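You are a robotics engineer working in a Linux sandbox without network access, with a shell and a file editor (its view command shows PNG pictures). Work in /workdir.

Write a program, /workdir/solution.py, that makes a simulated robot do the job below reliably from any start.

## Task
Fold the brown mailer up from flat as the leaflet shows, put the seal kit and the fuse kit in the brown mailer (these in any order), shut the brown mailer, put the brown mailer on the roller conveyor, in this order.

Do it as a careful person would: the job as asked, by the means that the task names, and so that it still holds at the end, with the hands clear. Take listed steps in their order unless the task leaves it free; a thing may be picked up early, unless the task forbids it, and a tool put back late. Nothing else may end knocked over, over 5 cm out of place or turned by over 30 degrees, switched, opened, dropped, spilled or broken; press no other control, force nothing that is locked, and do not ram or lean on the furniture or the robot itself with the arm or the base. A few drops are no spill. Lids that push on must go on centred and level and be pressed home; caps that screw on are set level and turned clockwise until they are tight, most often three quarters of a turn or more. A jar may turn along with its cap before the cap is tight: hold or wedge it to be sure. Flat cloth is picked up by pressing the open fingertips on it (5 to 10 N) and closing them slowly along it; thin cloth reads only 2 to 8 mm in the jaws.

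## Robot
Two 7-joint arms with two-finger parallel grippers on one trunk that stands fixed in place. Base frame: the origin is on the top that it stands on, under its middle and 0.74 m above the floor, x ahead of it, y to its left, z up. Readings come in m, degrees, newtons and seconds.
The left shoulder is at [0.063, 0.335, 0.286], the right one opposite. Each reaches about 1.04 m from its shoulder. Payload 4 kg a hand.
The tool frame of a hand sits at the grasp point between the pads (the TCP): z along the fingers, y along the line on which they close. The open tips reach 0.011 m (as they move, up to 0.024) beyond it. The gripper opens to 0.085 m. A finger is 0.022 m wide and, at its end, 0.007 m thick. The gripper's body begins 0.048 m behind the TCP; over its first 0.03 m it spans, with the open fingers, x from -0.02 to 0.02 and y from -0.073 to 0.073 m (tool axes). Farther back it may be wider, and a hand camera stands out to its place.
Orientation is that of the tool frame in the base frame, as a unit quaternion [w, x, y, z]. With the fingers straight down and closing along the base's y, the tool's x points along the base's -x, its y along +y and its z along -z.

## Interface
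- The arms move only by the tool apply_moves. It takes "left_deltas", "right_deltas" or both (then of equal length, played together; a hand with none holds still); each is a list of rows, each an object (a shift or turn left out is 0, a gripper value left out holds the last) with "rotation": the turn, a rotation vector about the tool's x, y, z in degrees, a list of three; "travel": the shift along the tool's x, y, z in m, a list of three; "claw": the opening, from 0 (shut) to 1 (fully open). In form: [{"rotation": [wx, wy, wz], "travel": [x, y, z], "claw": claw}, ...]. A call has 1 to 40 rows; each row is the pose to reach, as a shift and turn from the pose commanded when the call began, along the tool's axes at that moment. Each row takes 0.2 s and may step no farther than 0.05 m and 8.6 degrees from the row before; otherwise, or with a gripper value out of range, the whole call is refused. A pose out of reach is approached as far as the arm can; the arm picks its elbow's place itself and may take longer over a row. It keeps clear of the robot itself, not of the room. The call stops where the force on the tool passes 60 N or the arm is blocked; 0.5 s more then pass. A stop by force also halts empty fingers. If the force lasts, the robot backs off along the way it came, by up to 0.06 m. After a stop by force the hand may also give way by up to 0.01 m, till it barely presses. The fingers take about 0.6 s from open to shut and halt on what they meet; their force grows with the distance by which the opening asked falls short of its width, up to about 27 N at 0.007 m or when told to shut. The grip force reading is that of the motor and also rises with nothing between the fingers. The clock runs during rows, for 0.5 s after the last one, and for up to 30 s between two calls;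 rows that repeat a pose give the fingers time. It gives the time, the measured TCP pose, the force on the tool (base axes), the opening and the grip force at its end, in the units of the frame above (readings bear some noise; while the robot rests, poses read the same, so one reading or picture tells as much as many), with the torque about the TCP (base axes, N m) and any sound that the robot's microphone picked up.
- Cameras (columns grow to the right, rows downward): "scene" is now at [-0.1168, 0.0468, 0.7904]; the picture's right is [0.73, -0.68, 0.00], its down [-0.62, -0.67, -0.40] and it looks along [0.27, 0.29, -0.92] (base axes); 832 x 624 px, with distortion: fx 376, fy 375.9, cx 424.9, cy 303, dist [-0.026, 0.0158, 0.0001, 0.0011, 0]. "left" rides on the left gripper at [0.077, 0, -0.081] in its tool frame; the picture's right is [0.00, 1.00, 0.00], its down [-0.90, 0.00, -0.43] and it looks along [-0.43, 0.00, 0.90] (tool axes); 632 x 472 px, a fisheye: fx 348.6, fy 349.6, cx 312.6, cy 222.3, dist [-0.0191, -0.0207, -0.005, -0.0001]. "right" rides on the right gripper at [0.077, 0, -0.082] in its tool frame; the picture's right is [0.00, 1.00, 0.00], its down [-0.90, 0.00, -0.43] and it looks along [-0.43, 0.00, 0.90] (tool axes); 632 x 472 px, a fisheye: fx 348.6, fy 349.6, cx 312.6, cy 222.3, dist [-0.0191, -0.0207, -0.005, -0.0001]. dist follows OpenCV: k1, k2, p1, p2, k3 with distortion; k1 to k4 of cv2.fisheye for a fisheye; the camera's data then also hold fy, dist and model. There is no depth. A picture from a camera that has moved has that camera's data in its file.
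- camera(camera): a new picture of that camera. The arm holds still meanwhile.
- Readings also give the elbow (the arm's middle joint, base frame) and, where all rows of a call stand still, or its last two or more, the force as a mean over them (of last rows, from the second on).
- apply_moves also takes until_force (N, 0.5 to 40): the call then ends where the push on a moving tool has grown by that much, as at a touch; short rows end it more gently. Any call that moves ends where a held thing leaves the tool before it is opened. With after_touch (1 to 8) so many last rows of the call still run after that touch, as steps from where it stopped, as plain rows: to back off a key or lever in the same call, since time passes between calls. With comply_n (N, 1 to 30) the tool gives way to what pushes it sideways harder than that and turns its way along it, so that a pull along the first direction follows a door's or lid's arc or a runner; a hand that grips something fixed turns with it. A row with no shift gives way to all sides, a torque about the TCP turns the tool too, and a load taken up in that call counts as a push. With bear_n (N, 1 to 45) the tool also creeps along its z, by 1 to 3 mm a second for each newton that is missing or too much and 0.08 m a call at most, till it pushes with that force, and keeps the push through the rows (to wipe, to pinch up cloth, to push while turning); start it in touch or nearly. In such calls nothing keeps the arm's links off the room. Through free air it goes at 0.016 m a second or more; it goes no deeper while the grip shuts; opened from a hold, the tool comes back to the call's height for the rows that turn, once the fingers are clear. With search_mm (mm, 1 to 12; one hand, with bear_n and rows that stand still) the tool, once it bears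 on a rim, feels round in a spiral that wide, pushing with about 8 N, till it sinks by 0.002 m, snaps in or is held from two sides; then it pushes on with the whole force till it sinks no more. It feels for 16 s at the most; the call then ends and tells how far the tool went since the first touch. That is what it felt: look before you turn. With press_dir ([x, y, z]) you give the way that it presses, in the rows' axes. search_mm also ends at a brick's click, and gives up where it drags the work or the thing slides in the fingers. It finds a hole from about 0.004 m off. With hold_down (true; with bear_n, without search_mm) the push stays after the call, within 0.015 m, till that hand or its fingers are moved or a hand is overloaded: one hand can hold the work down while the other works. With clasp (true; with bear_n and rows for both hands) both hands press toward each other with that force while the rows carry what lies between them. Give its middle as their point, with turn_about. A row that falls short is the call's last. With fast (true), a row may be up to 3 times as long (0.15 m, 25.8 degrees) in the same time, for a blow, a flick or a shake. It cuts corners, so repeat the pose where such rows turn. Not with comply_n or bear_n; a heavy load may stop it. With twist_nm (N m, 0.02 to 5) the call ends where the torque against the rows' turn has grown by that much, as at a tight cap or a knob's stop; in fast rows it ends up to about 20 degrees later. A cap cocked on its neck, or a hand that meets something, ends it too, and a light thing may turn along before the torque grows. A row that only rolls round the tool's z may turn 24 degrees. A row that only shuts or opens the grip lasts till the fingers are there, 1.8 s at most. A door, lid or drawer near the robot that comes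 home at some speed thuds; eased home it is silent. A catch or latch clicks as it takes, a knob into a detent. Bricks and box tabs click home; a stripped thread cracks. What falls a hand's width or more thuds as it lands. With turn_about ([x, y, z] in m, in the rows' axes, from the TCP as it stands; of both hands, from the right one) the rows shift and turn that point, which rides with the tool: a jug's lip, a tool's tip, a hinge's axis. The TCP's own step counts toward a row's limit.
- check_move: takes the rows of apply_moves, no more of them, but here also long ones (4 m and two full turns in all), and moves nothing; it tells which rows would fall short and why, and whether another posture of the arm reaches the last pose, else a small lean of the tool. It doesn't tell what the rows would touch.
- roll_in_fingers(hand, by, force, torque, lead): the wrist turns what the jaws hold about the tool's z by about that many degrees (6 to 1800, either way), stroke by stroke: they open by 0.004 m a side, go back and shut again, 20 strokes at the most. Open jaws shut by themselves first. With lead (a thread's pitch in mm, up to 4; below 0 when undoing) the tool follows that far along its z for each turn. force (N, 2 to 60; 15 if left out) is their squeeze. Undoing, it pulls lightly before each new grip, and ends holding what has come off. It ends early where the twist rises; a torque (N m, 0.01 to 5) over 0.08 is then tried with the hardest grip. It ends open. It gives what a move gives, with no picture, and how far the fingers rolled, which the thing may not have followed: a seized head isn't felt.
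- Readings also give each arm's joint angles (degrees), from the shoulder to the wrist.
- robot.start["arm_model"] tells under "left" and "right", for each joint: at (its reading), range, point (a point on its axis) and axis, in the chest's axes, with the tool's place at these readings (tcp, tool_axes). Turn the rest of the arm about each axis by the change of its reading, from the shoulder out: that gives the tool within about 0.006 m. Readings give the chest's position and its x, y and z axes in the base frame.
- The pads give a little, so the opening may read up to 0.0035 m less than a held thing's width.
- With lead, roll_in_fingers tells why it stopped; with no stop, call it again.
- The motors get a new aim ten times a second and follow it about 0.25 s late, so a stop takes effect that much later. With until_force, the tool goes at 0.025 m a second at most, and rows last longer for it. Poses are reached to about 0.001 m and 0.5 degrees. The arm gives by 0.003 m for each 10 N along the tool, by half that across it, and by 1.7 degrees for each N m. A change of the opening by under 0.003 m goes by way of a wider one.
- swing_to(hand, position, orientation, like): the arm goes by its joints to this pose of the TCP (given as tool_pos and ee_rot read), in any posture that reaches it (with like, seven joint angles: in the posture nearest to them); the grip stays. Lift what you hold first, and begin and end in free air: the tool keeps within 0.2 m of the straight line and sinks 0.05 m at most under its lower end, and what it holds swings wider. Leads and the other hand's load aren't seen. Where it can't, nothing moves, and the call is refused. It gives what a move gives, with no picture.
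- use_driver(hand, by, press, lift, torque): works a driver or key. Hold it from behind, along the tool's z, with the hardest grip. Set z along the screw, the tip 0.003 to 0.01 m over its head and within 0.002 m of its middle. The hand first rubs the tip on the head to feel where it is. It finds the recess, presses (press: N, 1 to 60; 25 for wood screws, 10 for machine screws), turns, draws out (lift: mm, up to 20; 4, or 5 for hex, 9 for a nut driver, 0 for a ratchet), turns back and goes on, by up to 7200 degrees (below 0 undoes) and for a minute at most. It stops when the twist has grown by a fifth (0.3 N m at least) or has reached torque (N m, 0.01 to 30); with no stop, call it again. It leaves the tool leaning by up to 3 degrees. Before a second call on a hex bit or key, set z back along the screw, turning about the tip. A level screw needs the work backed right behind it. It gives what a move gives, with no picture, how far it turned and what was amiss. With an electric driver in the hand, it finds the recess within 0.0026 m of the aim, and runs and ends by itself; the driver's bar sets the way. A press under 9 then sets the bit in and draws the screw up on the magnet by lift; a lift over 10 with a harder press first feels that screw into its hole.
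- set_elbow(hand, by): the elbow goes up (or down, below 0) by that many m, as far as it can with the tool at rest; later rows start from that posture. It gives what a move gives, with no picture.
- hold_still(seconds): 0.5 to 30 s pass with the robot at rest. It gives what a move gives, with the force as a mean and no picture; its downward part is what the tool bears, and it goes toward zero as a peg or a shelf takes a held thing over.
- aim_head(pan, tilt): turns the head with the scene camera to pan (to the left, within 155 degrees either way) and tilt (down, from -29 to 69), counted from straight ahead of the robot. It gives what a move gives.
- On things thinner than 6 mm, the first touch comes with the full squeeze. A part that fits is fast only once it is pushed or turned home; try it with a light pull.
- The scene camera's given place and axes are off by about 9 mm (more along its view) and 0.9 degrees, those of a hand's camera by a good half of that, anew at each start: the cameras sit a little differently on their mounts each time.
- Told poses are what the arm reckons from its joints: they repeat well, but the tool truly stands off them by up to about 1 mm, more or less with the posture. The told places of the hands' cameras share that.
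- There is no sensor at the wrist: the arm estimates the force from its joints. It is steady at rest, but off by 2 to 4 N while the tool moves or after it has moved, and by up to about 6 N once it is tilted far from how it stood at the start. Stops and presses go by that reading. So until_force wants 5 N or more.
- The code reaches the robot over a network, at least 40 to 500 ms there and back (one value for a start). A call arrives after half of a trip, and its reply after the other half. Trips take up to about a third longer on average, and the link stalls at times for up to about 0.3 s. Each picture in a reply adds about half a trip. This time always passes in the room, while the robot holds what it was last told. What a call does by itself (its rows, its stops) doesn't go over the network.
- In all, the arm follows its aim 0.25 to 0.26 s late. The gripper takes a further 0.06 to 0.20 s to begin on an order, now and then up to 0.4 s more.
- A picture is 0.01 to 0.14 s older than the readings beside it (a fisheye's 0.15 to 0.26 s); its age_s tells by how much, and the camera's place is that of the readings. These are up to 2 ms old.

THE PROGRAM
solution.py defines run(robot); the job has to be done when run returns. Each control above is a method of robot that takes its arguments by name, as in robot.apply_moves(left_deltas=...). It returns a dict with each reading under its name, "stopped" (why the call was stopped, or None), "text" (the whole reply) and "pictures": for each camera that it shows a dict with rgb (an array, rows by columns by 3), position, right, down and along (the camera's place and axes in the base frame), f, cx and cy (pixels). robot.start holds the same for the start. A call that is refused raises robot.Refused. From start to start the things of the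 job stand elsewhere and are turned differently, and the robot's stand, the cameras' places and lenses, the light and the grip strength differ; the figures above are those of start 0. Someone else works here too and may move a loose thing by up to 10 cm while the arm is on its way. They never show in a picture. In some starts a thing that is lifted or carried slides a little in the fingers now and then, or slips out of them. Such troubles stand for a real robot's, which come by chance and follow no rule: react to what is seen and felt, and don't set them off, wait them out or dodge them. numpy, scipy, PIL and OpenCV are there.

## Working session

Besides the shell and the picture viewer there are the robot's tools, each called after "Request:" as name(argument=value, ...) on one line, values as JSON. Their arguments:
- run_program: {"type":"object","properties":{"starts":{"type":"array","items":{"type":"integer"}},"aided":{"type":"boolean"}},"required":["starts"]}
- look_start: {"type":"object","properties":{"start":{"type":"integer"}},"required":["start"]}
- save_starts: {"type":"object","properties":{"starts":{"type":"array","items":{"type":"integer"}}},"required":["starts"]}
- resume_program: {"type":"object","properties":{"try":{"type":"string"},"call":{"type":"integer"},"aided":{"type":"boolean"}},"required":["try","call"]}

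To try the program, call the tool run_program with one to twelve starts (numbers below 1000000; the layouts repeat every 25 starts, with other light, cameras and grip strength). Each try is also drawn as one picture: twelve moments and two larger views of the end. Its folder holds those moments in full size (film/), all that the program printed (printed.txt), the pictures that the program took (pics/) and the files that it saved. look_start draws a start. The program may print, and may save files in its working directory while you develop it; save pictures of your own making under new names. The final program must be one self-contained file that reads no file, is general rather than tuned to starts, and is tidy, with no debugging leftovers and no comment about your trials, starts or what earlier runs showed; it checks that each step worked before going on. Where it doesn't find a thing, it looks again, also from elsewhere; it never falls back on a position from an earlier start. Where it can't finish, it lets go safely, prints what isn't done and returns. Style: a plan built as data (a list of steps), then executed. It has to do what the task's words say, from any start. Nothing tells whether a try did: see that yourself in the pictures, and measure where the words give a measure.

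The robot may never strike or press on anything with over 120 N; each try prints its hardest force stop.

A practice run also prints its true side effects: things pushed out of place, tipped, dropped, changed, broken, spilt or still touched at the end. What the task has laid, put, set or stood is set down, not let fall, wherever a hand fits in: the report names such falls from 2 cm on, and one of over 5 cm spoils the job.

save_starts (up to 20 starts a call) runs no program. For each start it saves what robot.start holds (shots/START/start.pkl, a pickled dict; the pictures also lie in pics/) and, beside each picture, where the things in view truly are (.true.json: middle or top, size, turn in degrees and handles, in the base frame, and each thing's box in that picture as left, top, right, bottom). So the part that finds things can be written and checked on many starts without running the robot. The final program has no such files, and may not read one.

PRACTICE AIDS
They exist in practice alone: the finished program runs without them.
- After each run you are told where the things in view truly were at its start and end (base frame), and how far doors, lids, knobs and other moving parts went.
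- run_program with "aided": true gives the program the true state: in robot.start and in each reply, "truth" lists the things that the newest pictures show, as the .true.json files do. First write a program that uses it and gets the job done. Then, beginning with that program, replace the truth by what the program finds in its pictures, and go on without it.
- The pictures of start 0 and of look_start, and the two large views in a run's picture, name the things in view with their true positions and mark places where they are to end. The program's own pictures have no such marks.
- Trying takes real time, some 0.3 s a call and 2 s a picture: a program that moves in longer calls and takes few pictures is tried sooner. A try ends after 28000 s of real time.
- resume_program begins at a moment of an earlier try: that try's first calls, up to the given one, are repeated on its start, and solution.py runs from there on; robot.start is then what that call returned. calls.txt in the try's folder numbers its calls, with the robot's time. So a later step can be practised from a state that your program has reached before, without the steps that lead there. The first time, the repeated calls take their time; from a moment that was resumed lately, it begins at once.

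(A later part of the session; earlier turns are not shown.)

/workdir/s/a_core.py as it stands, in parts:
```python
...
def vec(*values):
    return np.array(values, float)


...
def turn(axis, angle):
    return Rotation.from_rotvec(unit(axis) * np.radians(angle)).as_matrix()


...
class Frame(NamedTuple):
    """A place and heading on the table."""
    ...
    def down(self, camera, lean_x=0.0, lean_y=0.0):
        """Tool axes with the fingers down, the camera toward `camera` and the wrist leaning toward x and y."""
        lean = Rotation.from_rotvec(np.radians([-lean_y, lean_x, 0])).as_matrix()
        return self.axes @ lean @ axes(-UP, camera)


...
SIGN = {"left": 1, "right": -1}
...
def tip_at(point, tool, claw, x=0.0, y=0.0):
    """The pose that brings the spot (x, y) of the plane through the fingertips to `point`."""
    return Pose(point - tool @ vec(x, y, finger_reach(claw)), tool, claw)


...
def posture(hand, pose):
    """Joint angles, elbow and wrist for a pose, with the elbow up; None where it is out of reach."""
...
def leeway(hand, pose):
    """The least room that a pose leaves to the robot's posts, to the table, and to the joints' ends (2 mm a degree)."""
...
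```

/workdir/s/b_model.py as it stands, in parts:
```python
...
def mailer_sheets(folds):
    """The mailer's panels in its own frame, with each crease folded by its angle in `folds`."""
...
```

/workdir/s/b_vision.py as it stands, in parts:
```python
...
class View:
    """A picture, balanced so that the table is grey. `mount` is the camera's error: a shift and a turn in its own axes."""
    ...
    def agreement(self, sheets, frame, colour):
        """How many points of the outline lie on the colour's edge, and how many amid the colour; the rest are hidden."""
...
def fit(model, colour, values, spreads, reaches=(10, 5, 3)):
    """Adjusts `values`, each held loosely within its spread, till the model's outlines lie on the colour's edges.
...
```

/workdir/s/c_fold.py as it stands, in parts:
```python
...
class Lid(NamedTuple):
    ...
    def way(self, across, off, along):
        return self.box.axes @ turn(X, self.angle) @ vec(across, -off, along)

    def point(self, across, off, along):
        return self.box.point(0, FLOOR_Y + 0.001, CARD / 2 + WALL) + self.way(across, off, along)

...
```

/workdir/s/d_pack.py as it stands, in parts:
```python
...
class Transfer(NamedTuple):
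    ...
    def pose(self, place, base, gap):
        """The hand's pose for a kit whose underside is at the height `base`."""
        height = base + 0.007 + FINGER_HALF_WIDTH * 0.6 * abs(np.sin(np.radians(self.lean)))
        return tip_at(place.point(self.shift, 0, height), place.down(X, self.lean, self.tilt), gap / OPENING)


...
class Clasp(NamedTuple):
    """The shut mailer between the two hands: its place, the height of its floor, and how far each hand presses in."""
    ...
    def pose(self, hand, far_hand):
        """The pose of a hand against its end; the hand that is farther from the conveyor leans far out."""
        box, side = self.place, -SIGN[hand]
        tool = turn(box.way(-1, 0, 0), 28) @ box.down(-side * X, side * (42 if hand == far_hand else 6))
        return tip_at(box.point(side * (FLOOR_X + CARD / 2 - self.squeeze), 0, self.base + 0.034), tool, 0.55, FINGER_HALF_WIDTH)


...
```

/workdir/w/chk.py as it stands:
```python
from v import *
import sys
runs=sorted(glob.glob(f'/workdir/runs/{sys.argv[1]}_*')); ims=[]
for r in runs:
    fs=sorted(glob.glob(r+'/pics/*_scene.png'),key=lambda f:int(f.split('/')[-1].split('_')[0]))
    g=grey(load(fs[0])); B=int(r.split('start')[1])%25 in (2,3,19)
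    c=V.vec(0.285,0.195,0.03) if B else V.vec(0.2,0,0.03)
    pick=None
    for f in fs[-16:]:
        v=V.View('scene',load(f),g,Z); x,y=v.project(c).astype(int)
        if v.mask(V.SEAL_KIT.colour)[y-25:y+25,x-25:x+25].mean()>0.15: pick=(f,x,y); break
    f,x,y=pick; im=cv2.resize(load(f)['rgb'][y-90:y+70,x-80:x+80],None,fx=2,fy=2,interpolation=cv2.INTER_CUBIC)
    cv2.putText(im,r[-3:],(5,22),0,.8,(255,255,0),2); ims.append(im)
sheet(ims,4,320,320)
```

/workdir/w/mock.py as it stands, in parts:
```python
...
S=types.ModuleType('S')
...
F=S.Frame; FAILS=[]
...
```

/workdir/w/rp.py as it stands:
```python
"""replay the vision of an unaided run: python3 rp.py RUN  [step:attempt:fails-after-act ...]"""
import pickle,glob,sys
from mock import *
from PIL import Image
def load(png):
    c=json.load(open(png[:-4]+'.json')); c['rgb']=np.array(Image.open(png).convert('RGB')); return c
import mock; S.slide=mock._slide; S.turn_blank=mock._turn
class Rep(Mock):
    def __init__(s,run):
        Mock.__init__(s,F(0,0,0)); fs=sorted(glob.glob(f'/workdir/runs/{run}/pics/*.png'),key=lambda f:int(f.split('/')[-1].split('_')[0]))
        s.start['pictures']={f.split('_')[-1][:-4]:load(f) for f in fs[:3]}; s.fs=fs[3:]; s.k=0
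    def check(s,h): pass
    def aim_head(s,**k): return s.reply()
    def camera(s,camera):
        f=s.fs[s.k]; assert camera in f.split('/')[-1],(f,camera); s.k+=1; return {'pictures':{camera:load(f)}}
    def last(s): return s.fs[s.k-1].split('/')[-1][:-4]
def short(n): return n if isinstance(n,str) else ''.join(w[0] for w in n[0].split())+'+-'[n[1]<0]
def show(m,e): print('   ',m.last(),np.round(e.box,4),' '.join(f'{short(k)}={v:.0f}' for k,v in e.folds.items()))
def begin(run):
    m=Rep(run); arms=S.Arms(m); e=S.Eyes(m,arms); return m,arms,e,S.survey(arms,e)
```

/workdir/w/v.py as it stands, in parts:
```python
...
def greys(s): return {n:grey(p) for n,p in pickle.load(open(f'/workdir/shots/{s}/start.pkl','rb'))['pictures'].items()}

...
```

```bash
cd /workdir/w; cat > d45.py <<'EOF'
from rp import *
for run in ('054_start7045','054_start7024'):
    m,arms,e,plan=begin(run)
    fs=sorted(glob.glob(f'/workdir/runs/{run}/pics/*_scene.png'),key=lambda f:int(f.split('/')[-1].split('_')[0]))
    folds={}
    for st in plan:
        folds.update(st.folds)
    sheets=S.mailer_sheets(folds)
    for f in fs[-9:]:
        v=S.View('scene',load(f),e.greys['scene'],e.mounts['scene']); v.clutter=e.clutter
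        box=S.Frame(*S.fit(lambda q:[(v,sheets,S.Frame(*q))],S.BROWN,S.SQUARE,S.vec(.02,.02,8),(14,6,3)))
        print(f.split('/')[-1],np.round(box,4),v.agreement(sheets,box,S.BROWN))
        for h in S.HANDS:
            p=S.Clasp(box,0,-0.02).pose(h,'right'); print('    ',h,round(S.leeway(h,p),4),np.round(S.posture(h,p)[0],1))
EOF
python3 d45.py 2>&1 | tail -70; cat ../runs/054_start7024/printed.txt
```

```text
616_scene.png [ 1.91400e-01 -1.70000e-03 -9.11715e+01] (np.int64(200), np.int64(53))
     left 0.0362 [ 31.9  36.3   0.  126.9 -29.3  42.2  84. ]
     right -0.0011 [ -3.2  52.1   0.  145.5 -76.6  42.4 164.5]
641_scene.png [ 1.91300e-01 -1.70000e-03 -9.11556e+01] (np.int64(200), np.int64(53))
     left 0.0362 [ 31.9  36.3   0.  126.9 -29.3  42.2  84. ]
     right -0.001 [ -3.2  52.1  -0.  145.5 -76.6  42.4 164.4]
642_scene.png [ 1.91400e-01 -1.60000e-03 -9.12059e+01] (np.int64(201), np.int64(53))
     left 0.0363 [ 31.9  36.3   0.  126.9 -29.2  42.3  84. ]
     right -0.0011 [ -3.2  52.1   0.  145.6 -76.7  42.4 164.5]
650_scene.png [ 1.91400e-01 -1.70000e-03 -9.12005e+01] (np.int64(199), np.int64(53))
     left 0.0363 [ 31.9  36.3   0.  126.9 -29.2  42.3  84. ]
     right -0.0011 [ -3.2  52.1   0.  145.6 -76.7  42.4 164.5]
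655_scene.png [ 1.91300e-01 -1.50000e-03 -9.11116e+01] (np.int64(200), np.int64(53))
     left 0.0361 [ 31.9  36.3   0.  127.  -29.3  42.2  84. ]
     right -0.001 [ -3.1  52.   -0.  145.5 -76.5  42.5 164.4]
682_scene.png [ 1.88500e-01 -9.00000e-04 -9.02151e+01] (np.int64(248), np.int64(0))
     left 0.0339 [ 31.9  36.    0.  128.1 -30.4  41.4  84.3]
     right -0.0001 [ -2.5  51.9  -0.  145.  -75.6  42.5 163.5]
685_scene.png [ 1.88500e-01 -9.00000e-04 -9.02912e+01] (np.int64(246), np.int64(0))
     left 0.034 [ 31.9  36.    0.  128.  -30.3  41.4  84.3]
     right -0.0003 [ -2.6  51.9   0.  145.1 -75.7  42.5 163.6]
686_scene.png [ 1.8850e-01 -8.0000e-04 -9.0245e+01] (np.int64(248), np.int64(0))
     left 0.0339 [ 31.9  36.   -0.  128.1 -30.4  41.4  84.3]
     right -0.0002 [ -2.5  51.9  -0.  145.1 -75.6  42.5 163.5]
687_scene.png [ 1.88500e-01 -9.00000e-04 -9.02784e+01] (np.int64(248), np.int64(0))
     left 0.0339 [ 31.9  36.   -0.  128.  -30.3  41.4  84.3]
     right -0.0002 [ -2.6  51.9  -0.  145.1 -75.7  42.5 163.6]
620_scene.png [ 1.88500e-01 -2.00000e-03 -9.03516e+01] (np.int64(202), np.int64(53))
     left 0.0343 [ 32.1  36.1   0.  127.9 -30.3  41.5  84.1]
     right -0.0004 [ -2.9  51.9  -0.  145.2 -75.5  42.4 163.7]
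628_scene.png [ 1.8850e-01 -2.0000e-03 -9.0404e+01] (np.int64(197), np.int64(53))
     left 0.0343 [ 32.1  36.1  -0.  127.8 -30.3  41.5  84.1]
     right -0.0005 [ -2.9  51.9  -0.  145.2 -75.7  42.4 163.8]
633_scene.png [ 1.8860e-01 -1.8000e-03 -9.0282e+01] (np.int64(201), np.int64(53))
     left 0.0342 [ 32.1  36.1  -0.  127.9 -30.4  41.4  84.2]
     right -0.0002 [ -2.8  51.9  -0.  145.1 -75.4  42.4 163.5]
661_scene.png [ 1.86600e-01 -1.40000e-03 -8.98623e+01] (np.int64(248), np.int64(0))
     left 0.0329 [ 32.1  35.9   0.  128.6 -31.   41.   84.4]
     right -0.0 [ -2.5  51.9  -0.  145.  -75.2  42.4 163.4]
664_scene.png [ 1.86500e-01 -1.40000e-03 -8.98969e+01] (np.int64(248), np.int64(0))
     left 0.0329 [ 32.1  35.9   0.  128.5 -31.   41.   84.4]
     right -0.0001 [ -2.5  51.9   0.  145.1 -75.3  42.4 163.5]
665_scene.png [ 1.86600e-01 -1.40000e-03 -8.98105e+01] (np.int64(247), np.int64(0))
     left 0.0328 [ 32.1  35.9  -0.  128.6 -31.   40.9  84.4]
     right 0.0001 [ -2.4  51.8  -0.  145.  -75.1  42.5 163.3]
672_scene.png [ 1.86400e-01 -1.40000e-03 -8.99066e+01] (np.int64(250), np.int64(0))
     left 0.0329 [ 32.1  35.9   0.  128.6 -31.   41.   84.4]
     right -0.0002 [ -2.5  51.9  -0.  145.1 -75.3  42.4 163.5]
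675_scene.png [ 1.86500e-01 -1.30000e-03 -8.98427e+01] (np.int64(250), np.int64(0))
     left 0.0328 [ 32.1  35.9  -0.  128.6 -31.   40.9  84.4]
     right -0.0 [ -2.5  51.9  -0.  145.  -75.2  42.4 163.4]
689_scene.png [  0.2   0.  -90. ] (np.int64(0), np.int64(0))
     left 0.037 [ 30.7  36.4  -0.  126.5 -29.1  42.5  83.8]
     right 0.0045 [ -2.1  51.1  -0.  142.7 -72.6  43.4 159.1]
Could not put the mailer on the conveyor: the mailer is out of reach.
Could not put the mailer on the conveyor: the mailer is out of reach.
The mailer is folded, packed, shut and on the conveyor.
```

```bash
cd /workdir/w; cat mock.py; python3 - <<'EOF'
import pickle
d=pickle.load(open('/workdir/shots/0/start.pkl','rb'))
for h in ('left','right'):
    print(h,[j['range'] for j in d['arm_model'][h]['joints']] if 'joints' in d['arm_model'][h] else d['arm_model'][h])
EOF
```

```text
import sys,types,json,glob,traceback,itertools,numpy as np
from scipy.spatial.transform import Rotation as Rot
S=types.ModuleType('S')
for f in sorted(glob.glob('/workdir/s/[a-e]_*.py')): exec(compile(open(f).read(),f,'exec'),S.__dict__)
F=S.Frame; FAILS=[]
def soft(c,m):
    if not c and ('reach' in m or 'room' in m or 'no way' in m): FAILS.append(m)
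S.expect=soft
LEAF={2:(0.442,-0.133,-93),3:(0.468,-0.208,-98),19:(0.475,-0.188,-95)}
def board(b,L):  # balls vs leaflet (local y away from the robot)
    f=F(*L); q=(b[:,:3]-f.point(0,0,0))@f.axes; u,x,z=q.T; x=x+0.0965
    t=np.clip(x*0.49+z*0.872,0,0.305); d=np.hypot(x-0.49*t,z-0.872*t); d=np.where((x>0)&(x<0.193)&(z<x*1.78)&(z<0.265),0,d)
    v=np.min(np.hypot(d,np.maximum(0,abs(u)-0.21))-b[:,3]); return v if v!=0 else -0.05
def boxdist(b,f,hx,hy,hz):
    q=(b[:,:3]-f.point(0,0,0))@f.axes; d=np.maximum(0,np.c_[abs(q[:,0])-hx,abs(q[:,1])-hy,q[:,2]-hz]); return np.min(np.linalg.norm(d,axis=1)-b[:,3])
def layout(s):
    T={}
    for f in glob.glob(f'/workdir/shots/{s}/pics/*.true.json'):
        J=json.load(open(f)); T.update({t['name']:t for t in (J['things'] if isinstance(J,dict) else J)})
    fr=lambda t:F(*t['centre'][:2],t['yaw'])
    return fr(T['brown mailer']),{k:fr(T[k.name]) for k in (S.FUSE_KIT,S.SEAL_KIT)},F(*T['roller conveyor']['top'][:2],0)
class FakeEyes:
    def __init__(s,m,box,kits): s.m=m; s.box=box; s.kits=dict(kits); s.true=dict(kits); s.folds={}; s.packed=set()
    def take_stock(s,w): pass
    def find_mailer(s,expected=()): s.folds.update(expected); s.m.mailer(s.box); return s.box
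    def confirm(s,h): pass
    def calibrate(s,n): pass
    def slip_of(s,*a): return 0
    def view(s,c): pass
    def kit_below(s,v,kit,near,d): s.true.pop(kit,0); (d<0.1) and s.true.update({kit:near}); return near
    def place_of(s,k): s.kits[k]=s.true[k]; return s.true[k]
    def is_packed(s,k): return k not in s.true
    def is_on_conveyor(s,p): return True
class Mock:
    Refused=RuntimeError
    def __init__(s,box,kits={},conv=None,leaf=None):
        s.P={h:S.Pose(F(*S.shoulder(h)[:2],25*S.SIGN[h]).point(.34,0,.34),F(0,0,25*S.SIGN[h]).down(S.X),0) for h in S.HANDS}; s.t=0; s.start=s.reply(); s.log={}; s.q={}; s.where={}
        s.leaf,s.conv=leaf,conv; s.eyes=FakeEyes(s,box,kits); s.arms=S.Arms(s)
    def reply(s,stop=None):
        r=dict(stopped=stop,time=s.t,text='',heard='click click')
        for h,p in s.P.items():
            x,y,z,w=Rot.from_matrix(p.axes).as_quat(); r.update({h+'_tool_pos':p.p,h+'_ee_rot':[w,x,y,z],h+'_width':max(.0097,p.claw*.085),h+'_force':[0,0,0]})
        return r
    def low(s,k,v,h=None):
        if v<s.log.get(k,9):
            s.log[k]=v
            if v<0.006: s.where[k]=([f'{f.name}:{f.lineno}' for f in traceback.extract_stack() if '/s/' in f.filename and f.name not in('play','move','perform')][-2:],s.P[h].tip.round(3) if h else '')
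    def mailer(s,box,folds=None,base=0):
        pts=S.placed(S.mailer_sheets(folds or s.eyes.folds),box).points+base*S.UP; b=np.c_[pts,np.zeros(len(pts))]
        if s.leaf: s.low('M.leaf',board(b,s.leaf))
        for k in s.eyes.true: s.low('M.kit',boxdist(b,s.eyes.true[k],k.length/2,k.width/2,0.017))
        if s.conv: s.low('M.conv',boxdist(b,s.conv,0.215,0.118,0.06))
        hi=pts[pts[:,2]>0.006]
        if len(hi): s.low('M.post',min(np.hypot(np.hypot(hi[:,0]-x,hi[:,1]-y),np.maximum(0,np.maximum(hi[:,2]-t,bo-hi[:,2]))).min()-r for x,y,r,bo,t in S.POSTS))
    def check(s,hs):
        B={}
        for h,p in s.P.items():
            f=S.posture(h,p)
            if f is None: s.low(h[0]+'.reach',-1,h); return
            B[h]=S.arm_balls(h,p,f[1],f[2])
            if h in hs:
                m=S.JOINT_LIMITS-abs(f[0])
                for j in (0,3,5,6): s.low(f'{h[0]}.J{j+1}',m[j]/1000,h)
                if h in s.q and abs(s.q[h]-f[0]).max()>100: s.low(h[0]+'.JUMP',-1,h)
                s.q[h]=f[0]; L=S.JOINT_LIMITS.copy(); S.JOINT_LIMITS+=999; s.low(h[0]+'.post',S.leeway(h,p),h); S.JOINT_LIMITS[:]=L
                if s.leaf: s.low(h[0]+'.leaf',board(B[h],s.leaf),h)
                if p.tip[2]<0.06 and not (s.eyes.kits.keys()!=s.eyes.true.keys() and p.claw<0.01):
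                    for k in s.eyes.kits: s.low(h[0]+'.kit',boxdist(B[h],s.eyes.kits[k],k.length/2,k.width/2,0.017),h)
        a,b=B.values(); s.low('arms',(np.linalg.norm(a[:,None,:3]-b[None,:,:3],axis=2)-a[:,None,3]-b[None,:,3]).min(),list(hs)[0])
    def apply_moves(s,left_deltas=None,right_deltas=None,until_force=None,**kw):
        D={h:d for h,d in (('left',left_deltas),('right',right_deltas)) if d}; P0=dict(s.P)
        for k in range(len(next(iter(D.values())))):
            for h,d in D.items():
                p=P0[h]; last=s.P[h]; s.P[h]=S.Pose(p.p+p.axes@d[k]['travel'],p.axes@Rot.from_rotvec(np.radians(d[k]['rotation'])).as_matrix(),d[k]['claw'])
                assert np.linalg.norm(s.P[h].p-last.p)<0.05 and np.linalg.norm(S.turn_between(last.axes,s.P[h].axes))<8.6,'row too long'
            s.t+=.2; s.check(D)
            if until_force and s.P[h].tip[2]<0.002: return s.reply('touch')
            if until_force and len(D)==2 and abs(s.P[h].p[1])>0.3 and s.P[h].tip[2]<0.085: return s.reply('touch')
        if kw.get('bear_n')==8: d=0.6*(s.P[h].p-P0[h].p); b=s.eyes.box; s.eyes.box=F(b.x+d[0],b.y+d[1],b.yaw)
        return s.reply()
    def swing_to(s,hand,position,orientation,like=None):
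        w,x,y,z=orientation; s.P[hand]=S.Pose(np.array(position),Rot.from_quat([x,y,z,w]).as_matrix(),s.P[hand].claw); s.q.pop(hand,0); s.t+=4; s.check([hand]); return s.reply()
    def hold_still(s,seconds): s.t+=seconds; return s.reply()
    def show(s,tag,lim=0.02):
        o=' '.join(f'{k}={v*1000:.0f}' for k,v in sorted(s.log.items()) if v<(0.008 if '.J' in k else lim))
        if o or FAILS: print(f'  {tag[:22]:22s} t={s.t:4.0f}',o,*set(FAILS))
        for k,v in sorted(s.log.items()):
            if v<0.003: print('        ',k,*s.where[k])
        s.log={}; FAILS.clear()
_slide=S.slide
def slide(arms,eyes,stops):
    for a,b in zip([eyes.box]+stops,stops):
        for t in np.linspace(0,1,10): eyes.m.mailer(a.toward(b,t))
    _slide(arms,eyes,stops); eyes.m.show('  slide %.0f'%stops[-1].yaw)
S.slide=slide
_turn=S.turn_blank
def turn_blank(arms,eyes,edge,push,yaw):
    b=eyes.box; eyes.m.show('  drag'); pv=S.BLANK_CENTRE+np.cross(S.UP,push)*S.BLANK_GYRATION**2/np.cross(edge-S.BLANK_CENTRE,push)[2]
    for a in np.linspace(0,S.wrap(yaw-b.yaw),12): eyes.m.mailer(b.child(*pv[:2],a).child(*-pv[:2]))
    _turn(arms,eyes,edge,push,yaw); print('     turned',np.round(b,3),np.round(eyes.box,3))
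S.turn_blank=turn_blank
def whole(n,first=0,last=99,bench=None,lim=0.02):
    box,kits,conv=layout(n); m=Mock(box,kits,conv,LEAF.get(n)); print('start',n)
    for st in S.make_plan(bench or (S.LEAFLET_BENCH if n in LEAF else S.OPEN_BENCH),kits,conv)[first:last]:
        S.perform(m.arms,m.eyes,st,False); m.show(st.says,lim)
    return m
if __name__=='__main__':
    for n in map(int,sys.argv[2:]): whole(n,0,int(sys.argv[1]))
left {'at': [32.55, 24.29, 72.56, 98.39, -23.87, 75.26, -135.24], 'range': [[-175.0, 175.0], [-126.0, 126.0], [-175.0, 175.0], [2.0, 145.0], [-175.0, 175.0], [-117.0, 117.0], [-175.0, 175.0]], 'point': [[0.06, 0.33, -0.1283], [0.0629, 0.3345, 0.0], [0.1393, 0.2933, 0.1918], [0.2159, 0.2422, 0.381], [0.3623, 0.3798, 0.3254], [0.435, 0.452, 0.2984], [0.4349, 0.4519, 0.1309]], 'axis': [[0.0, 0.0, -1.0], [0.5381, 0.8429, 0.0], [0.3467, -0.2213, 0.9115], [-0.5717, 0.7205, 0.3924], [0.685, 0.6824, -0.255], [-0.7055, 0.7087, 0.0012], [-0.0013, 0.0004, -1.0]], 'slides': [False, False, False, False, False, False, False], 'tcp': [0.4347, 0.452, -0.0111], 'tool_axes': [[-1.0, -0.002, 0.0013], [-0.002, 1.0, 0.0004], [-0.0013, 0.0004, -1.0]]}
right {'at': [49.81, 24.73, 1.13, 78.72, -0.49, 76.51, 131.3], 'range': [[-175.0, 175.0], [-126.0, 126.0], [-175.0, 175.0], [2.0, 145.0], [-175.0, 175.0], [-117.0, 117.0], [-175.0, 175.0]], 'point': [[0.06, -0.33, -0.1283], [0.0641, -0.3335, 0.0], [0.1258, -0.2703, 0.1911], [0.1778, -0.1989, 0.3821], [0.3069, -0.0425, 0.3336], [0.3748, 0.035, 0.309], [0.3747, 0.0352, 0.1415]], 'axis': [[0.0, 0.0, 1.0], [-0.7639, 0.6453, 0.0], [-0.27, -0.3196, -0.9083], [-0.7522, 0.6589, -0.0082], [-0.6423, -0.7303, 0.2326], [-0.7509, 0.6604, 0.0001], [-0.0004, -0.0006, 1.0]], 'slides': [False, False, False, False, False, False, False], 'tcp':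 [0.3747, 0.0353, -0.0005], 'tool_axes': [[-1.0, 0.0006, -0.0004], [0.0006, 1.0, 0.0006], [0.0004, 0.0006, -1.0]]}
```

```bash
cd /workdir/w; cat > d46.py <<'EOF'
from mock import *
def pose(place,base,sq,hand,far,lean,pitch):
    side=-S.SIGN[hand]
    tool=S.turn(place.way(-1,0,0),pitch)@place.down(-side*S.X,side*(lean if hand==far else 6))
    return S.tip_at(place.point(side*(S.FLOOR_X+S.CARD/2-sq),0,base+0.034),tool,0.55,S.FINGER_HALF_WIDTH)
for box in (F(.2,0,-90),F(.187,-.002,-90.3),F(.18,-.008,-92),F(.2,-.014,-90)):
    print(box)
    for lean,pitch,gap in ((42,28,.02),(42,28,.014),(42,28,.01),(42,28,-.006),(40,28,.02),(40,28,.014),(42,30,.014),(42,32,.014),(38,28,.014)):
        j=[S.posture('right',pose(box,b,-gap,'right','right',lean,pitch))[0] for b in np.linspace(0,.08,9)]
        print('  ',lean,pitch,gap,np.abs(j).max(axis=0).round(1))
for box in (F(.23,.06,-90),F(.217,.06,-90),F(.23,.075,-90)):
    print(box)
    for lean,pitch,gap in ((42,28,.02),(42,28,.014),(42,28,.01),(42,28,-.006)):
        j=[S.posture('left',pose(box,b,-gap,'left','left',lean,pitch))[0] for b in np.linspace(0,.08,9)]
        print('  ',lean,pitch,gap,np.abs(j).max(axis=0).round(1))
EOF
python3 d46.py; grep -n "FLOOR_X\s*[,=]" ../s/b_model.py; cat ../s/c_fold.py
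```

```text
Frame(x=0.2, y=0, yaw=-90)
   42 28 0.02 [  2.1  51.1   0.  143.4  72.6  51.1 159.1]
   42 28 0.014 [  0.7  51.1   0.  143.4  74.1  51.  159.3]
   42 28 0.01 [  0.2  51.1   0.  143.4  75.   51.  159.4]
   42 28 -0.006 [  3.8  51.1   0.  143.3  78.6  50.8 159.5]
   40 28 0.02 [  0.2  49.4   0.  142.7  71.3  50.8 155.5]
   40 28 0.014 [  1.2  49.4   0.  142.7  72.7  50.7 155.6]
   42 30 0.014 [  0.7  51.6   0.  142.   71.2  52.2 155.3]
   42 32 0.014 [  0.7  52.2   0.  140.7  68.5  53.3 151.5]
   38 28 0.014 [  3.1  47.8   0.  142.   71.2  50.4 151.8]
Frame(x=0.187, y=-0.002, yaw=-90.3)
   42 28 0.02 [  2.9  52.    0.  146.   75.8  49.8 164.1]
   42 28 0.014 [  1.4  52.    0.  146.1  77.4  49.8 164.4]
   42 28 0.01 [  0.4  52.    0.  146.1  78.4  49.7 164.5]
   42 28 -0.006 [  3.4  52.    0.  146.   82.1  49.7 164.6]
   40 28 0.02 [  0.8  50.2   0.  145.4  74.6  49.6 160.4]
   40 28 0.014 [  0.6  50.2   0.  145.4  76.1  49.5 160.6]
   42 30 0.014 [  1.4  52.4   0.  144.7  74.3  50.9 160. ]
   42 32 0.014 [  1.3  52.9   0.  143.4  71.4  52.  156. ]
   38 28 0.014 [  2.7  48.4   0.  144.7  74.6  49.2 156.6]
Frame(x=0.18, y=-0.008, yaw=-92)
   42 28 0.02 [  5.4  53.4   0.  149.1  79.7  48.3 170.5]
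   42 28 0.014 [  3.9  53.4   0.  149.1  81.4  48.3 170.7]
   42 28 0.01 [  2.9  53.4   0.  149.2  82.4  48.3 170.8]
   42 28 -0.006 [  1.3  53.4   0.  149.1  86.3  48.4 170.9]
   40 28 0.02 [  3.2  51.4   0.  148.5  78.6  48.1 166.6]
   40 28 0.014 [  1.7  51.4   0.  148.5  80.2  48.1 166.8]
   42 30 0.014 [  3.8  53.7   0.  147.8  78.   49.3 166. ]
   42 32 0.014 [  3.8  54.1   0.  146.5  74.8  50.4 161.6]
   38 28 0.014 [  0.5  49.5   0.  147.8  78.8  47.8 162.7]
Frame(x=0.2, y=-0.014, yaw=-90)
   42 28 0.02 [  5.3  51.    0.  143.2  69.1  51.4 158.5]
   42 28 0.014 [  3.9  51.1   0.  143.3  70.6  51.3 158.8]
   42 28 0.01 [  3.   51.1   0.  143.3  71.6  51.2 159. ]
   42 28 -0.006 [  0.6  51.1   0.  143.4  75.5  50.9 159.5]
   40 28 0.02 [  3.3  49.4   0.  142.6  67.9  51.2 155.1]
   40 28 0.014 [  2.   49.4   0.  142.7  69.4  51.  155.3]
   42 30 0.014 [  3.8  51.6   0.  141.9  67.8  52.4 154.8]
   42 32 0.014 [  3.7  52.1   0.  140.6  65.3  53.6 151. ]
   38 28 0.014 [  0.   47.8   0.  142.1  68.   50.8 151.6]
Frame(x=0.23, y=0.06, yaw=-90)
   42 28 0.02 [ 13.8  49.7   0.  136.4  52.7  56.  147.4]
   42 28 0.014 [ 12.6  49.8   0.  136.6  54.1  55.7 147.8]
   42 28 0.01 [ 11.9  49.8   0.  136.8  55.1  55.5 148.1]
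   42 28 -0.006 [  8.7  49.9   0.  137.3  58.9  54.9 149.1]
Frame(x=0.217, y=0.06, yaw=-90)
   42 28 0.02 [ 14.4  50.1   0.  138.7  54.1  54.7 150.3]
   42 28 0.014 [ 13.2  50.1   0.  138.9  55.7  54.4 150.8]
   42 28 0.01 [ 12.4  50.1   0.  139.1  56.7  54.2 151.1]
   42 28 -0.006 [  9.1  50.2   0.  139.6  60.8  53.6 152.3]
Frame(x=0.23, y=0.075, yaw=-90)
   42 28 0.02 [ 16.6  49.7   0.  135.7  49.1  56.8 146.4]
   42 28 0.014 [ 15.5  49.7   0.  136.   50.5  56.4 146.8]
   42 28 0.01 [ 14.8  49.7   0.  136.2  51.5  56.2 147.1]
   42 28 -0.006 [ 11.7  49.8   0.  136.8  55.3  55.5 148.2]
6:FLOOR_X, FLOOR_Y = 0.088, 0.054
54:        "floor": panel(None, (0, 0), Y, rectangle(FLOOR_X, FLOOR_Y)),
63:        for name, parent, near, length, half in (("outer", "floor", FLOOR_X, SIDE_WALL, 0.055), ("rim", ("outer", side), rim_x, RIM, 0.051),


# ---------------------------------------------------------------- folding

# Card keeps about 0.6 of a fold that is held for a while, so each crease is taken well beyond its place.
CREASE_SECONDS = 15
ROLL_Y = -0.015
LID_GIVE = 0.004
LEDGE_CLAW = 0.55
LEDGE_OFFSET = OPENING / 2 * LEDGE_CLAW + FINGER_THICKNESS / 2


def on_panel(lengths, angles):
    """Reach, height and slope at the end of a chain of panels, on the outer face of the last one."""
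    slopes = np.cumsum(angles)
    reach, height = sum(polar(slope, length) for length, slope in zip(lengths, slopes))
    down, out = polar(slopes[-1], CARD / 2)
    return reach + out, CARD / 2 + height - down, slopes[-1]


def hold(arms, eyes, hand, pose, force=35):
    """Sets the fingertips on the mailer in this pose and leaves them pressing there."""
    above = pose.shifted(0.009 * UP)
    arms.travel(hand, above.backed(0.1))
    arms.move(hand, above.backed(0.07))
    eyes.confirm(hand)
    touched_early = arms.feel(hand, above, 8)
    expect(not touched_early and arms.feel(hand, above.shifted(-0.022 * UP)), "the holding hand did not land where it should")
    arms.bear(hand, force)
    eyes.confirm(hand)


class Flap:
    """A flat flap that one hand lifts off the table: it lies along -y of `hinge` and is `length` long.

    The first finger to touch it is the one toward `first` times x of `hinge`.
    """

    def __init__(self, arms, hand, hinge, length, first=1):
        self.arms, self.hand, self.hinge, self.length, self.first = arms, hand, hinge, length, first
        self.tool = hinge.down(-Y)

    def finger(self, which, reach, height, lean=0.0, roll=0.0, yaw=0.0):
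        """The pose that has the leading edge of a fingertip (first +1, second -1, 0 between them) at this spot."""
        across, offset = self.hinge.way(1, 0, 0), which * self.first * LEDGE_OFFSET
        tool = turn(across, lean) @ turn(self.hinge.way(0, -1, 0), self.first * roll) @ turn(UP, self.first * yaw) @ self.tool
        return tip_at(self.hinge.point(offset, -reach, height), tool, LEDGE_CLAW,
                      -FINGER_HALF_WIDTH, offset * np.sign(self.tool[:, 1] @ across))

    def get_under(self):
        """One fingertip pushes on the cut edge and raises it by friction; the other slips in below."""
        arms, hand, edge = self.arms, self.hand, self.length
        arms.travel(hand, self.finger(1, edge + 0.008, 0.08, yaw=6))
        low = arms.sound_table(hand, arms.aim[hand])
        beside = self.finger(1, edge + 0.008, low, yaw=6)
        arms.move(hand, beside, beside)
        if arms.feel(hand, self.finger(1, edge - 0.007, low, yaw=6), 5, step=0.001):
            self.hinge = self.hinge.child(0, (arms.measured(hand).p - beside.p) @ self.hinge.way(0, 1, 0) - 0.006)
        edge -= 0.0038
        arms.move(hand, self.finger(1, edge, low, yaw=6), step=0.003, pause=1)
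        arms.move(hand, self.finger(1, edge, low + 0.0095, roll=9, yaw=6), self.finger(1, edge, low + 0.0095, roll=9),
                  self.finger(-1, edge, low + 0.001, roll=9, yaw=-6), step=0.002, twist=2)

    def lifting(self, reach, height, lean, progress, depth):
        """A pose with the second finger `depth` under the edge; the hand comes square as `progress` goes to 1."""
        left = 1 - min(1.0, progress)
        return self.finger(-1, reach - 0.003 * left, height, lean, 9 * left, -6 * left).backed(-depth)


def raise_front_wall(arms, eyes, hand):
    """Lifts the wall by its edge and folds it over."""
    box = eyes.box
    flap = Flap(arms, hand, box.child(0, -FLOOR_Y), WALL)

    def pushing(angle):
        return flap.finger(0, *on_panel([0.047], [angle])[:2], lean=22)

    hold(arms, eyes, OTHER[hand], tip_at(box.point(0, 0.025, CARD), box.down(Y, 0, 11), 1.0), 30)
    flap.get_under()
    arms.move(hand, *[flap.lifting(*(polar(a, WALL) + vec(0, CARD / 2)), min(22, 0.6 * (a - 10)), (a - 10) / 30, 0.009)
                      for a in range(20, 71, 10)], step=0.004, twist=3)
    arms.move(hand, *map(pushing, np.linspace(80, 157, 12)))
    arms.wait(CREASE_SECONDS)
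    arms.move(hand, *map(pushing, np.linspace(150, 70, 8)), pushing(70).shifted(0.08 * UP))


def raise_back_wall(arms, eyes, hand):
    """Lifts the wall by the far end of the lid, lets it sink back, and then folds it over from low behind."""
    box = eyes.box
    flap = Flap(arms, hand, box.child(0, FLOOR_Y, 180), WALL + LID + TUCK - 0.0003)

    def lifting(angle, depth):
        reach, height, slope = on_panel((WALL, LID, TUCK), (angle, min(0.42 * angle, 13), min(0.12 * angle, 3)))
        lean = min(1.2 * slope, 35)
        if slope < 90 - lean:
            return flap.lifting(reach, height + CARD / 2, lean, slope / 16, depth)
        return flap.lifting(*(vec(reach, height) - polar(slope, depth)), lean, 1, 0)

    def pushing(angle, radius=0.046):
        reach, height, _ = on_panel([radius], [angle])
        tool = turn(flap.hinge.way(1, 0, 0), np.interp(angle, (60, 150), (43, 35))) @ flap.tool
        return tip_at(flap.hinge.point(0, -reach, height), tool, 0, -FINGER_HALF_WIDTH)

    hold(arms, eyes, OTHER[hand], tip_at(box.point(0, -0.018, CARD), box.down(-Y, 0, -15), 1.0), 30)
    if eyes.folds.get("back", 0) < 30:
        flap.get_under()
        arms.move(hand, *[lifting(a, 0.011 + 0.0001 * a) for a in (4, 8, 12, 16, 20, 25, 30, 35, *np.linspace(40, 98, 9))],
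                  step=0.02, twist=3)
        arms.move(hand, *[lifting(a, 0.02) for a in np.linspace(90, 20, 8)])
    else:
        arms.travel(hand, pushing(15, 0.25))
    arms.move(hand, pushing(20, 0.22), pushing(7, 0.17), pushing(28), step=0.015)
    arms.move(hand, *map(pushing, np.linspace(32, 166, 28)))
    arms.wait(CREASE_SECONDS)
    arms.move(hand, *map(pushing, np.linspace(160, 55, 10)), pushing(25, 0.06), pushing(8, 0.17), pushing(15, 0.25), pushing(40, 0.31))


def floor_hold(box, side, away, lean):
    """The pose that holds the floor down, `away` from its middle, while the other hand works at one end."""
    return tip_at(box.point(-away * side, 0.01, CARD), box.down(-side * X - 0.75 * Y, -lean * side, 4), 0)


def fold_ears(arms, eyes, hand, side):
    """Swings the two ears of one end inward, pushing low down with the shut fingers."""
    box = eyes.box

    def at(x, y, z):
        return tip_at(box.point(side * x, y, z), box.down(-Y, side * 44, np.interp(y, (-0.06, 0.02), (10, 0))), 0)

    def pushing(wall, angle):
        cos, sin = polar(angle)
        off = CARD / 2 + 0.005 * abs(sin) + FINGER_HALF_WIDTH * abs(cos)
        return at(EAR_X + 0.039 * cos + off * sin, wall * (FLOOR_Y - 0.039 * sin + off * cos), 0.009)

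    hold(arms, eyes, OTHER[hand], floor_hold(box, side, 0.02, 0))
    arms.travel(hand, at(0.15, -0.04, 0.1))
    for wall in (-1, 1):
        arms.move(hand, at(0.152, wall * 0.06, 0.02), at(0.15, wall * 0.106, 0.015), at(0.117, wall * 0.106, 0.009))
        arms.move(hand, *[pushing(wall, a) for a in np.linspace(-20, 155, 22)], pause=15)
        arms.move(hand, *[pushing(wall, a) for a in np.linspace(155, 70, 8)], at(0.14, 0, 0.02))
    arms.move(hand, at(0.15, 0, 0.1))


def raise_side(arms, box, hand, side):
    """Stands the outer wall up against the ears and breaks the two creases at its top."""
    length = SIDE_WALL + RIM + INNER_WALL + 0.002
    flap = Flap(arms, hand, box.child(side * FLOOR_X, 0, 90 * side), length, -side)
    flap.get_under()
    arms.move(hand, *[flap.lifting(*(polar(a, length) + vec(0, CARD / 2)), min(a / 2, 15), a / 20, 0.012)
                      for a in (8, 12, 16, 20, 30, 40, 50, 60, 70)], step=0.008, twist=3)
    folds = ((80, 0, 0.047), (90, 0, 0.047), (93, 10, 0.047), (93, 25, 0.047), (93, 45, 0.047), (93, 60, 0.04),
             (93, 70, 0.03), (93, 80, 0.022), (93, 90, 0.018))
    arms.move(hand, *[flap.finger(0, *on_panel((SIDE_WALL, RIM, out), (wall, top / 2, top / 2))[:2], lean=15)
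                      for wall, top, out in folds], step=0.005, pause=2)
    pose = arms.aim[hand]
    arms.move(hand, *[pose.shifted(box.way(side * x, 0, z)) for x, z in ((0, 0.04), (0.03, 0.06), (0.09, 0.06))], step=0.01)


def roll_side(arms, box, hand, side, half_rolled):
    """With the jaws astride the wall, stands it up, combs the inner wall down and pinches it against the outer one."""
    outside = FLOOR_X + CARD / 2

    def astride(x, z, lean, gap, back=0.0):
        tool = box.down(Y, lean * side)
        inner = np.sign(tool[:, 1] @ box.way(-side, 0, 0))
        return tip_at(box.point(side * x, ROLL_Y, z), tool, gap / OPENING, 0, inner * (gap / 2 + back))

    def folding(wall, top, out, clear=0.0):
        reach, height, slope = on_panel((SIDE_WALL, RIM, out), (wall, top / 2, top / 2))
        return astride(FLOOR_X + reach + clear, height + clear, 15, 0.06, np.interp(slope, (150, 180), (FINGER_THICKNESS, 0)))

    if half_rolled:
        arms.travel(hand, astride(0.08, 0.082, 35, 0.075).backed(0.05))
        arms.move(hand, astride(0.08, 0.082, 35, 0.075), astride(0.078, 0.078, 35, 0.058), astride(0.066, 0.072, 25, 0.05), step=0.005)
    else:
        arms.travel(hand, folding(45, 50, 0.04, 0.04))
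        arms.move(hand, folding(45, 50, 0.04), folding(60, 60, 0.04), folding(75, 70, 0.035), folding(88, 80, 0.03), step=0.008)
    comb = ((0.06, 0.064, 15, 0.105), (0.062, 0.06, 14, 0.094), (0.062, 0.054, 9, 0.09), (0.06, 0.044, 4, outside),
            (0.059, 0.034, 0, outside), (0.058, 0.014, 0, outside))
    arms.move(hand, *[astride(x, z, lean, outer - x) for x, z, lean, outer in comb], step=0.003)
    for stage, gap in enumerate((0.024, 0.016, 0.008, 0, 0, 0, 0)):
        held = max(min(gap + 0.004, arms.width(hand)), DOUBLE_WALL)
        arms.move(hand, astride(outside - held, 0.015 + 0.001 * stage, 0, held).opened(gap / OPENING), step=0.003, pause=2)
        if not gap and arms.width(hand) < 0.013:
            break
    expect(0.007 < arms.width(hand) < 0.013, "the inner wall did not come down against the outer one")


def latch_side(arms, box, hand, side):
    """Strokes the pinched inner wall down, and presses on its rim, till the tabs click into the floor."""
    tool = box.down(Y)

    def astride(z, gap):
        middle = box.point(side * (FLOOR_X + CARD / 2 - DOUBLE_WALL / 2), ROLL_Y, z)
        return tip_at(middle, tool, DOUBLE_WALL / OPENING).opened(gap / OPENING)

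    def on_rim(z):
        return tip_at(box.point(side * 0.0805, ROLL_Y, z), tool, 0)

    for _ in range(3):
        arms.move(hand, astride(0.009, 0), step=0.002, pause=2)
        arms.move(hand, astride(0.009, 0.005), astride(0.007, 0.005), astride(0.007, 0.008), step=0.001, pause=3)
        arms.move(hand, astride(0.012, 0.03), pause=2)
        arms.move(hand, astride(0.085, 0.03))
        arms.move(hand, on_rim(0.085), pause=2)
        arms.move(hand, on_rim(0.066), on_rim(0.051), step=0.003, pause=2)
        arms.move(hand, on_rim(0.085))
        if arms.sounds.count("click") >= 2:
            return
        arms.move(hand, astride(0.085, 0.05), pause=1)
        arms.move(hand, astride(0.018, 0.05), astride(0.018, 0), pause=4)
    raise Trouble("the tabs did not click home")


def fold_side(arms, eyes, hand, side):
    """Makes the double wall at one end."""
    hold(arms, eyes, OTHER[hand], floor_hold(eyes.box, side, 0.04, 6))
    outer, rim, inner = (eyes.folds.get((panel, side), 0) for panel in ("outer", "rim", "inner"))
    half_rolled = outer > 30 and rim + inner > 70
    if not half_rolled:
        raise_side(arms, arms.crept(eyes.box), hand, side)
    roll_side(arms, arms.crept(eyes.box), hand, side, half_rolled)
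    latch_side(arms, arms.crept(eyes.box), hand, side)


class Lid(NamedTuple):
    """The lid's axes when it is `angle` forward of upright: across it, off its inner face, and along it."""
    box: Frame
    angle: float

    @staticmethod
    def seen_by(eyes):
        return Lid(eyes.box, eyes.folds["back"] + eyes.folds["lid"] - 90)

    def way(self, across, off, along):
        return self.box.axes @ turn(X, self.angle) @ vec(across, -off, along)

    def point(self, across, off, along):
        return self.box.point(0, FLOOR_Y + 0.001, CARD / 2 + WALL) + self.way(across, off, along)

    def from_side(self, side, out, off, along, gap, back=0.0):
        """The pose astride an end of the lid, with a spot of the fingertip before it, `back` behind its pad, at this place.

        `out` counts from the wing's crease, `off` from the lid's middle plane and `along` from the lid's own crease.
        """
        cos, sin = polar(35)
        tool = axes(-self.way(side * cos, 0, sin), self.way(side * sin, 0, -cos))
        front = np.sign(tool[:, 1] @ self.way(0, 1, 0))
        return tip_at(self.point(side * (WING_X + out), off, along), tool, gap / OPENING, -FINGER_HALF_WIDTH, front * (gap / 2 + back))


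def crease_tuck(arms, eyes, hand, side):
    """While the other hand pinches the lid by one end, the shut fingers swing the tuck flap round."""
    lid, holder, tool = Lid.seen_by(eyes), OTHER[hand], eyes.box.down(Y, 0, 20)

    def astride(out, gap):
        return lid.from_side(side, out, gap / 2, 0.062, gap)

    def swinging(angle, radius=0.04):
        out, off = polar(angle, radius) + polar(angle - 90, CARD / 2)
        edge = np.interp(angle, (70, 110), (-FINGER_HALF_WIDTH, FINGER_HALF_WIDTH))
        return tip_at(lid.point(side * 0.025, off, LID + out), tool, 0, edge)

    arms.travel(holder, astride(0.08, 0.05))
    eyes.confirm(holder)
    arms.move(holder, astride(-0.019, 0.05), step=0.015)
    arms.move(holder, astride(-0.019, CARD).opened(0), pause=4)
    expect(0.001 < arms.width(holder) < 0.005, "the lid is not between the fingers")
    arms.travel(hand, swinging(-15, 0.09))
    arms.move(hand, swinging(-25), step=0.015)
    arms.move(hand, *map(swinging, np.linspace(3, 132, 20)), step=0.005, pause=14)
    arms.move(hand, *map(swinging, np.linspace(125, 50, 8)), swinging(30, 0.09))
    arms.move(holder, astride(-0.019, 0.04), pause=2)
    arms.move(holder, astride(0.08, 0.04), step=0.015)


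def crease_wing(arms, eyes, hand, side):
    """One finger swings the wing round, allowing for the lid's give; then the jaws press it back toward the lid."""
    box, lid = eyes.box, Lid.seen_by(eyes)

    def pose(out, off, gap, back=0.0, give=0.0):
        return lid._replace(angle=lid.angle + give).from_side(side, out, off, 0.042, gap, back)

    def swinging(angle):
        out, off = polar(angle, np.interp(angle, (0, 100), (0.038, 0.032))) + polar(angle - 90, CARD / 2)
        return pose(out, off, np.interp(angle, (0, 90), (0.005, 0.06)), np.interp(angle, (60, 120), (FINGER_THICKNESS, 0)),
                    np.interp(angle, (0, 30, 60, 90, 130), (10, 20, 22, 14, 5)))

    hold(arms, eyes, OTHER[hand], tip_at(box.point(-0.035 * side, -0.016, CARD), box.down(-side * X + 0.2 * Y, -7 * side, -2), 0))
    arms.travel(hand, pose(0.11, -0.026, 0.005))
    arms.move(hand, pose(0.038, -0.026, 0.005), step=0.015)
    arms.move(hand, *map(swinging, np.linspace(0, 135, 24)), pose(-0.033, 0.02, 0.03), step=0.005)
    arms.move(hand, pose(-0.033, 0.0105, 0.012), step=0.003, pause=20)
    arms.move(hand, pose(-0.033, 0.06, 0.08), step=0.006, pause=2)
    arms.move(hand, pose(0.06, 0.06, 0.08), step=0.015)


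def shut_lid(arms, eyes, hand, side):
    """While the other hand holds the rim at one end, one finger pushes the lid over and the other guides the tuck flap in."""
    box, lid, across = eyes.box, Lid.seen_by(eyes), -side * 0.012

    def jaws(lean):
        tool = box.down(-side * X, 0, lean)
        return tool, np.sign(tool[:, 1] @ box.way(0, 1, 0))

    def pushing(angle, along, gap=OPENING):
        tool, rear = jaws(np.clip(-angle, 0, 25))
        return tip_at(Lid(box, angle).point(across, -CARD / 2, along), tool, gap / OPENING, 0, rear * gap / 2)

    def tucking(angle, tuck, radius, lean):
        now, (tool, rear) = Lid(box, angle), jaws(lean)
        out, off = polar(tuck, radius) + polar(tuck - 90, CARD / 2)
        gap = (off + CARD / 2 - LID_GIVE) / (rear * tool[:, 1] @ now.way(0, -1, 0))
        return tip_at(now.point(across, off, LID + out), tool, gap / OPENING, 0, -rear * gap / 2)

    start = min(lid.angle, 50) - 14
    arms.travel(hand, pushing(start, 0.088).backed(0.09))
    on_rim = tip_at(box.point(side * 0.0845, -0.01, 0.0625), box.down(side * X, 29 * side, 24), 0, -FINGER_HALF_WIDTH)
    hold(arms, eyes, OTHER[hand], on_rim, 20)
    arms.move(hand, pushing(start, 0.088))
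    arms.move(hand, *[pushing(a, 0.088) for a in np.linspace(start, 56, 22)], step=0.008)
    arms.move(hand, pushing(56, 0.088, 0.05), pause=1)
    for fold in ((56, 55, 0.034, 0), (57, 75, 0.034, 0), (58, 95, 0.033, -3), (58, 114, 0.031, -5), (63, 112, 0.029, -5),
                 (69, 106, 0.026, -5)):
        arms.move(hand, tucking(*fold), step=0.003, pause=2)
    for push in ((77, 0.052, 0.075), (82, 0.07, 0.06), (87, 0.075, 0.052), (92, 0.075, 0.052)):
        arms.move(hand, pushing(*push), step=0.004, pause=1)
    arms.let_go()
    arms.wait(8)
    arms.move(hand, arms.aim[hand].shifted(0.06 * UP), step=0.01)
```

```bash
cd /workdir/w; python3 chk.py 054; cat ../runs/054_start7016/printed.txt; ls ../runs/054_start7016; ls ../runs/054_start7016/film
```

```text
Could not measure the mailer from all sides: the right hand was stopped: stopped in row 2 (right hand): the arm was blocked; the commanded pose is now the measured one.
Could not bend a wing of the lid: the mailer is not where it was.
The mailer is folded, packed, shut and on the conveyor.
calls.txt
film
film.png
pics
printed.txt
solution.py
00_0s.png
01_253s.png
02_536s.png
03_847s.png
04_983s.png
05_1166s.png
06_1320s.png
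07_1378s.png
08_1441s.png
09_1544s.png
10_1641s.png
11_1707s.png
```

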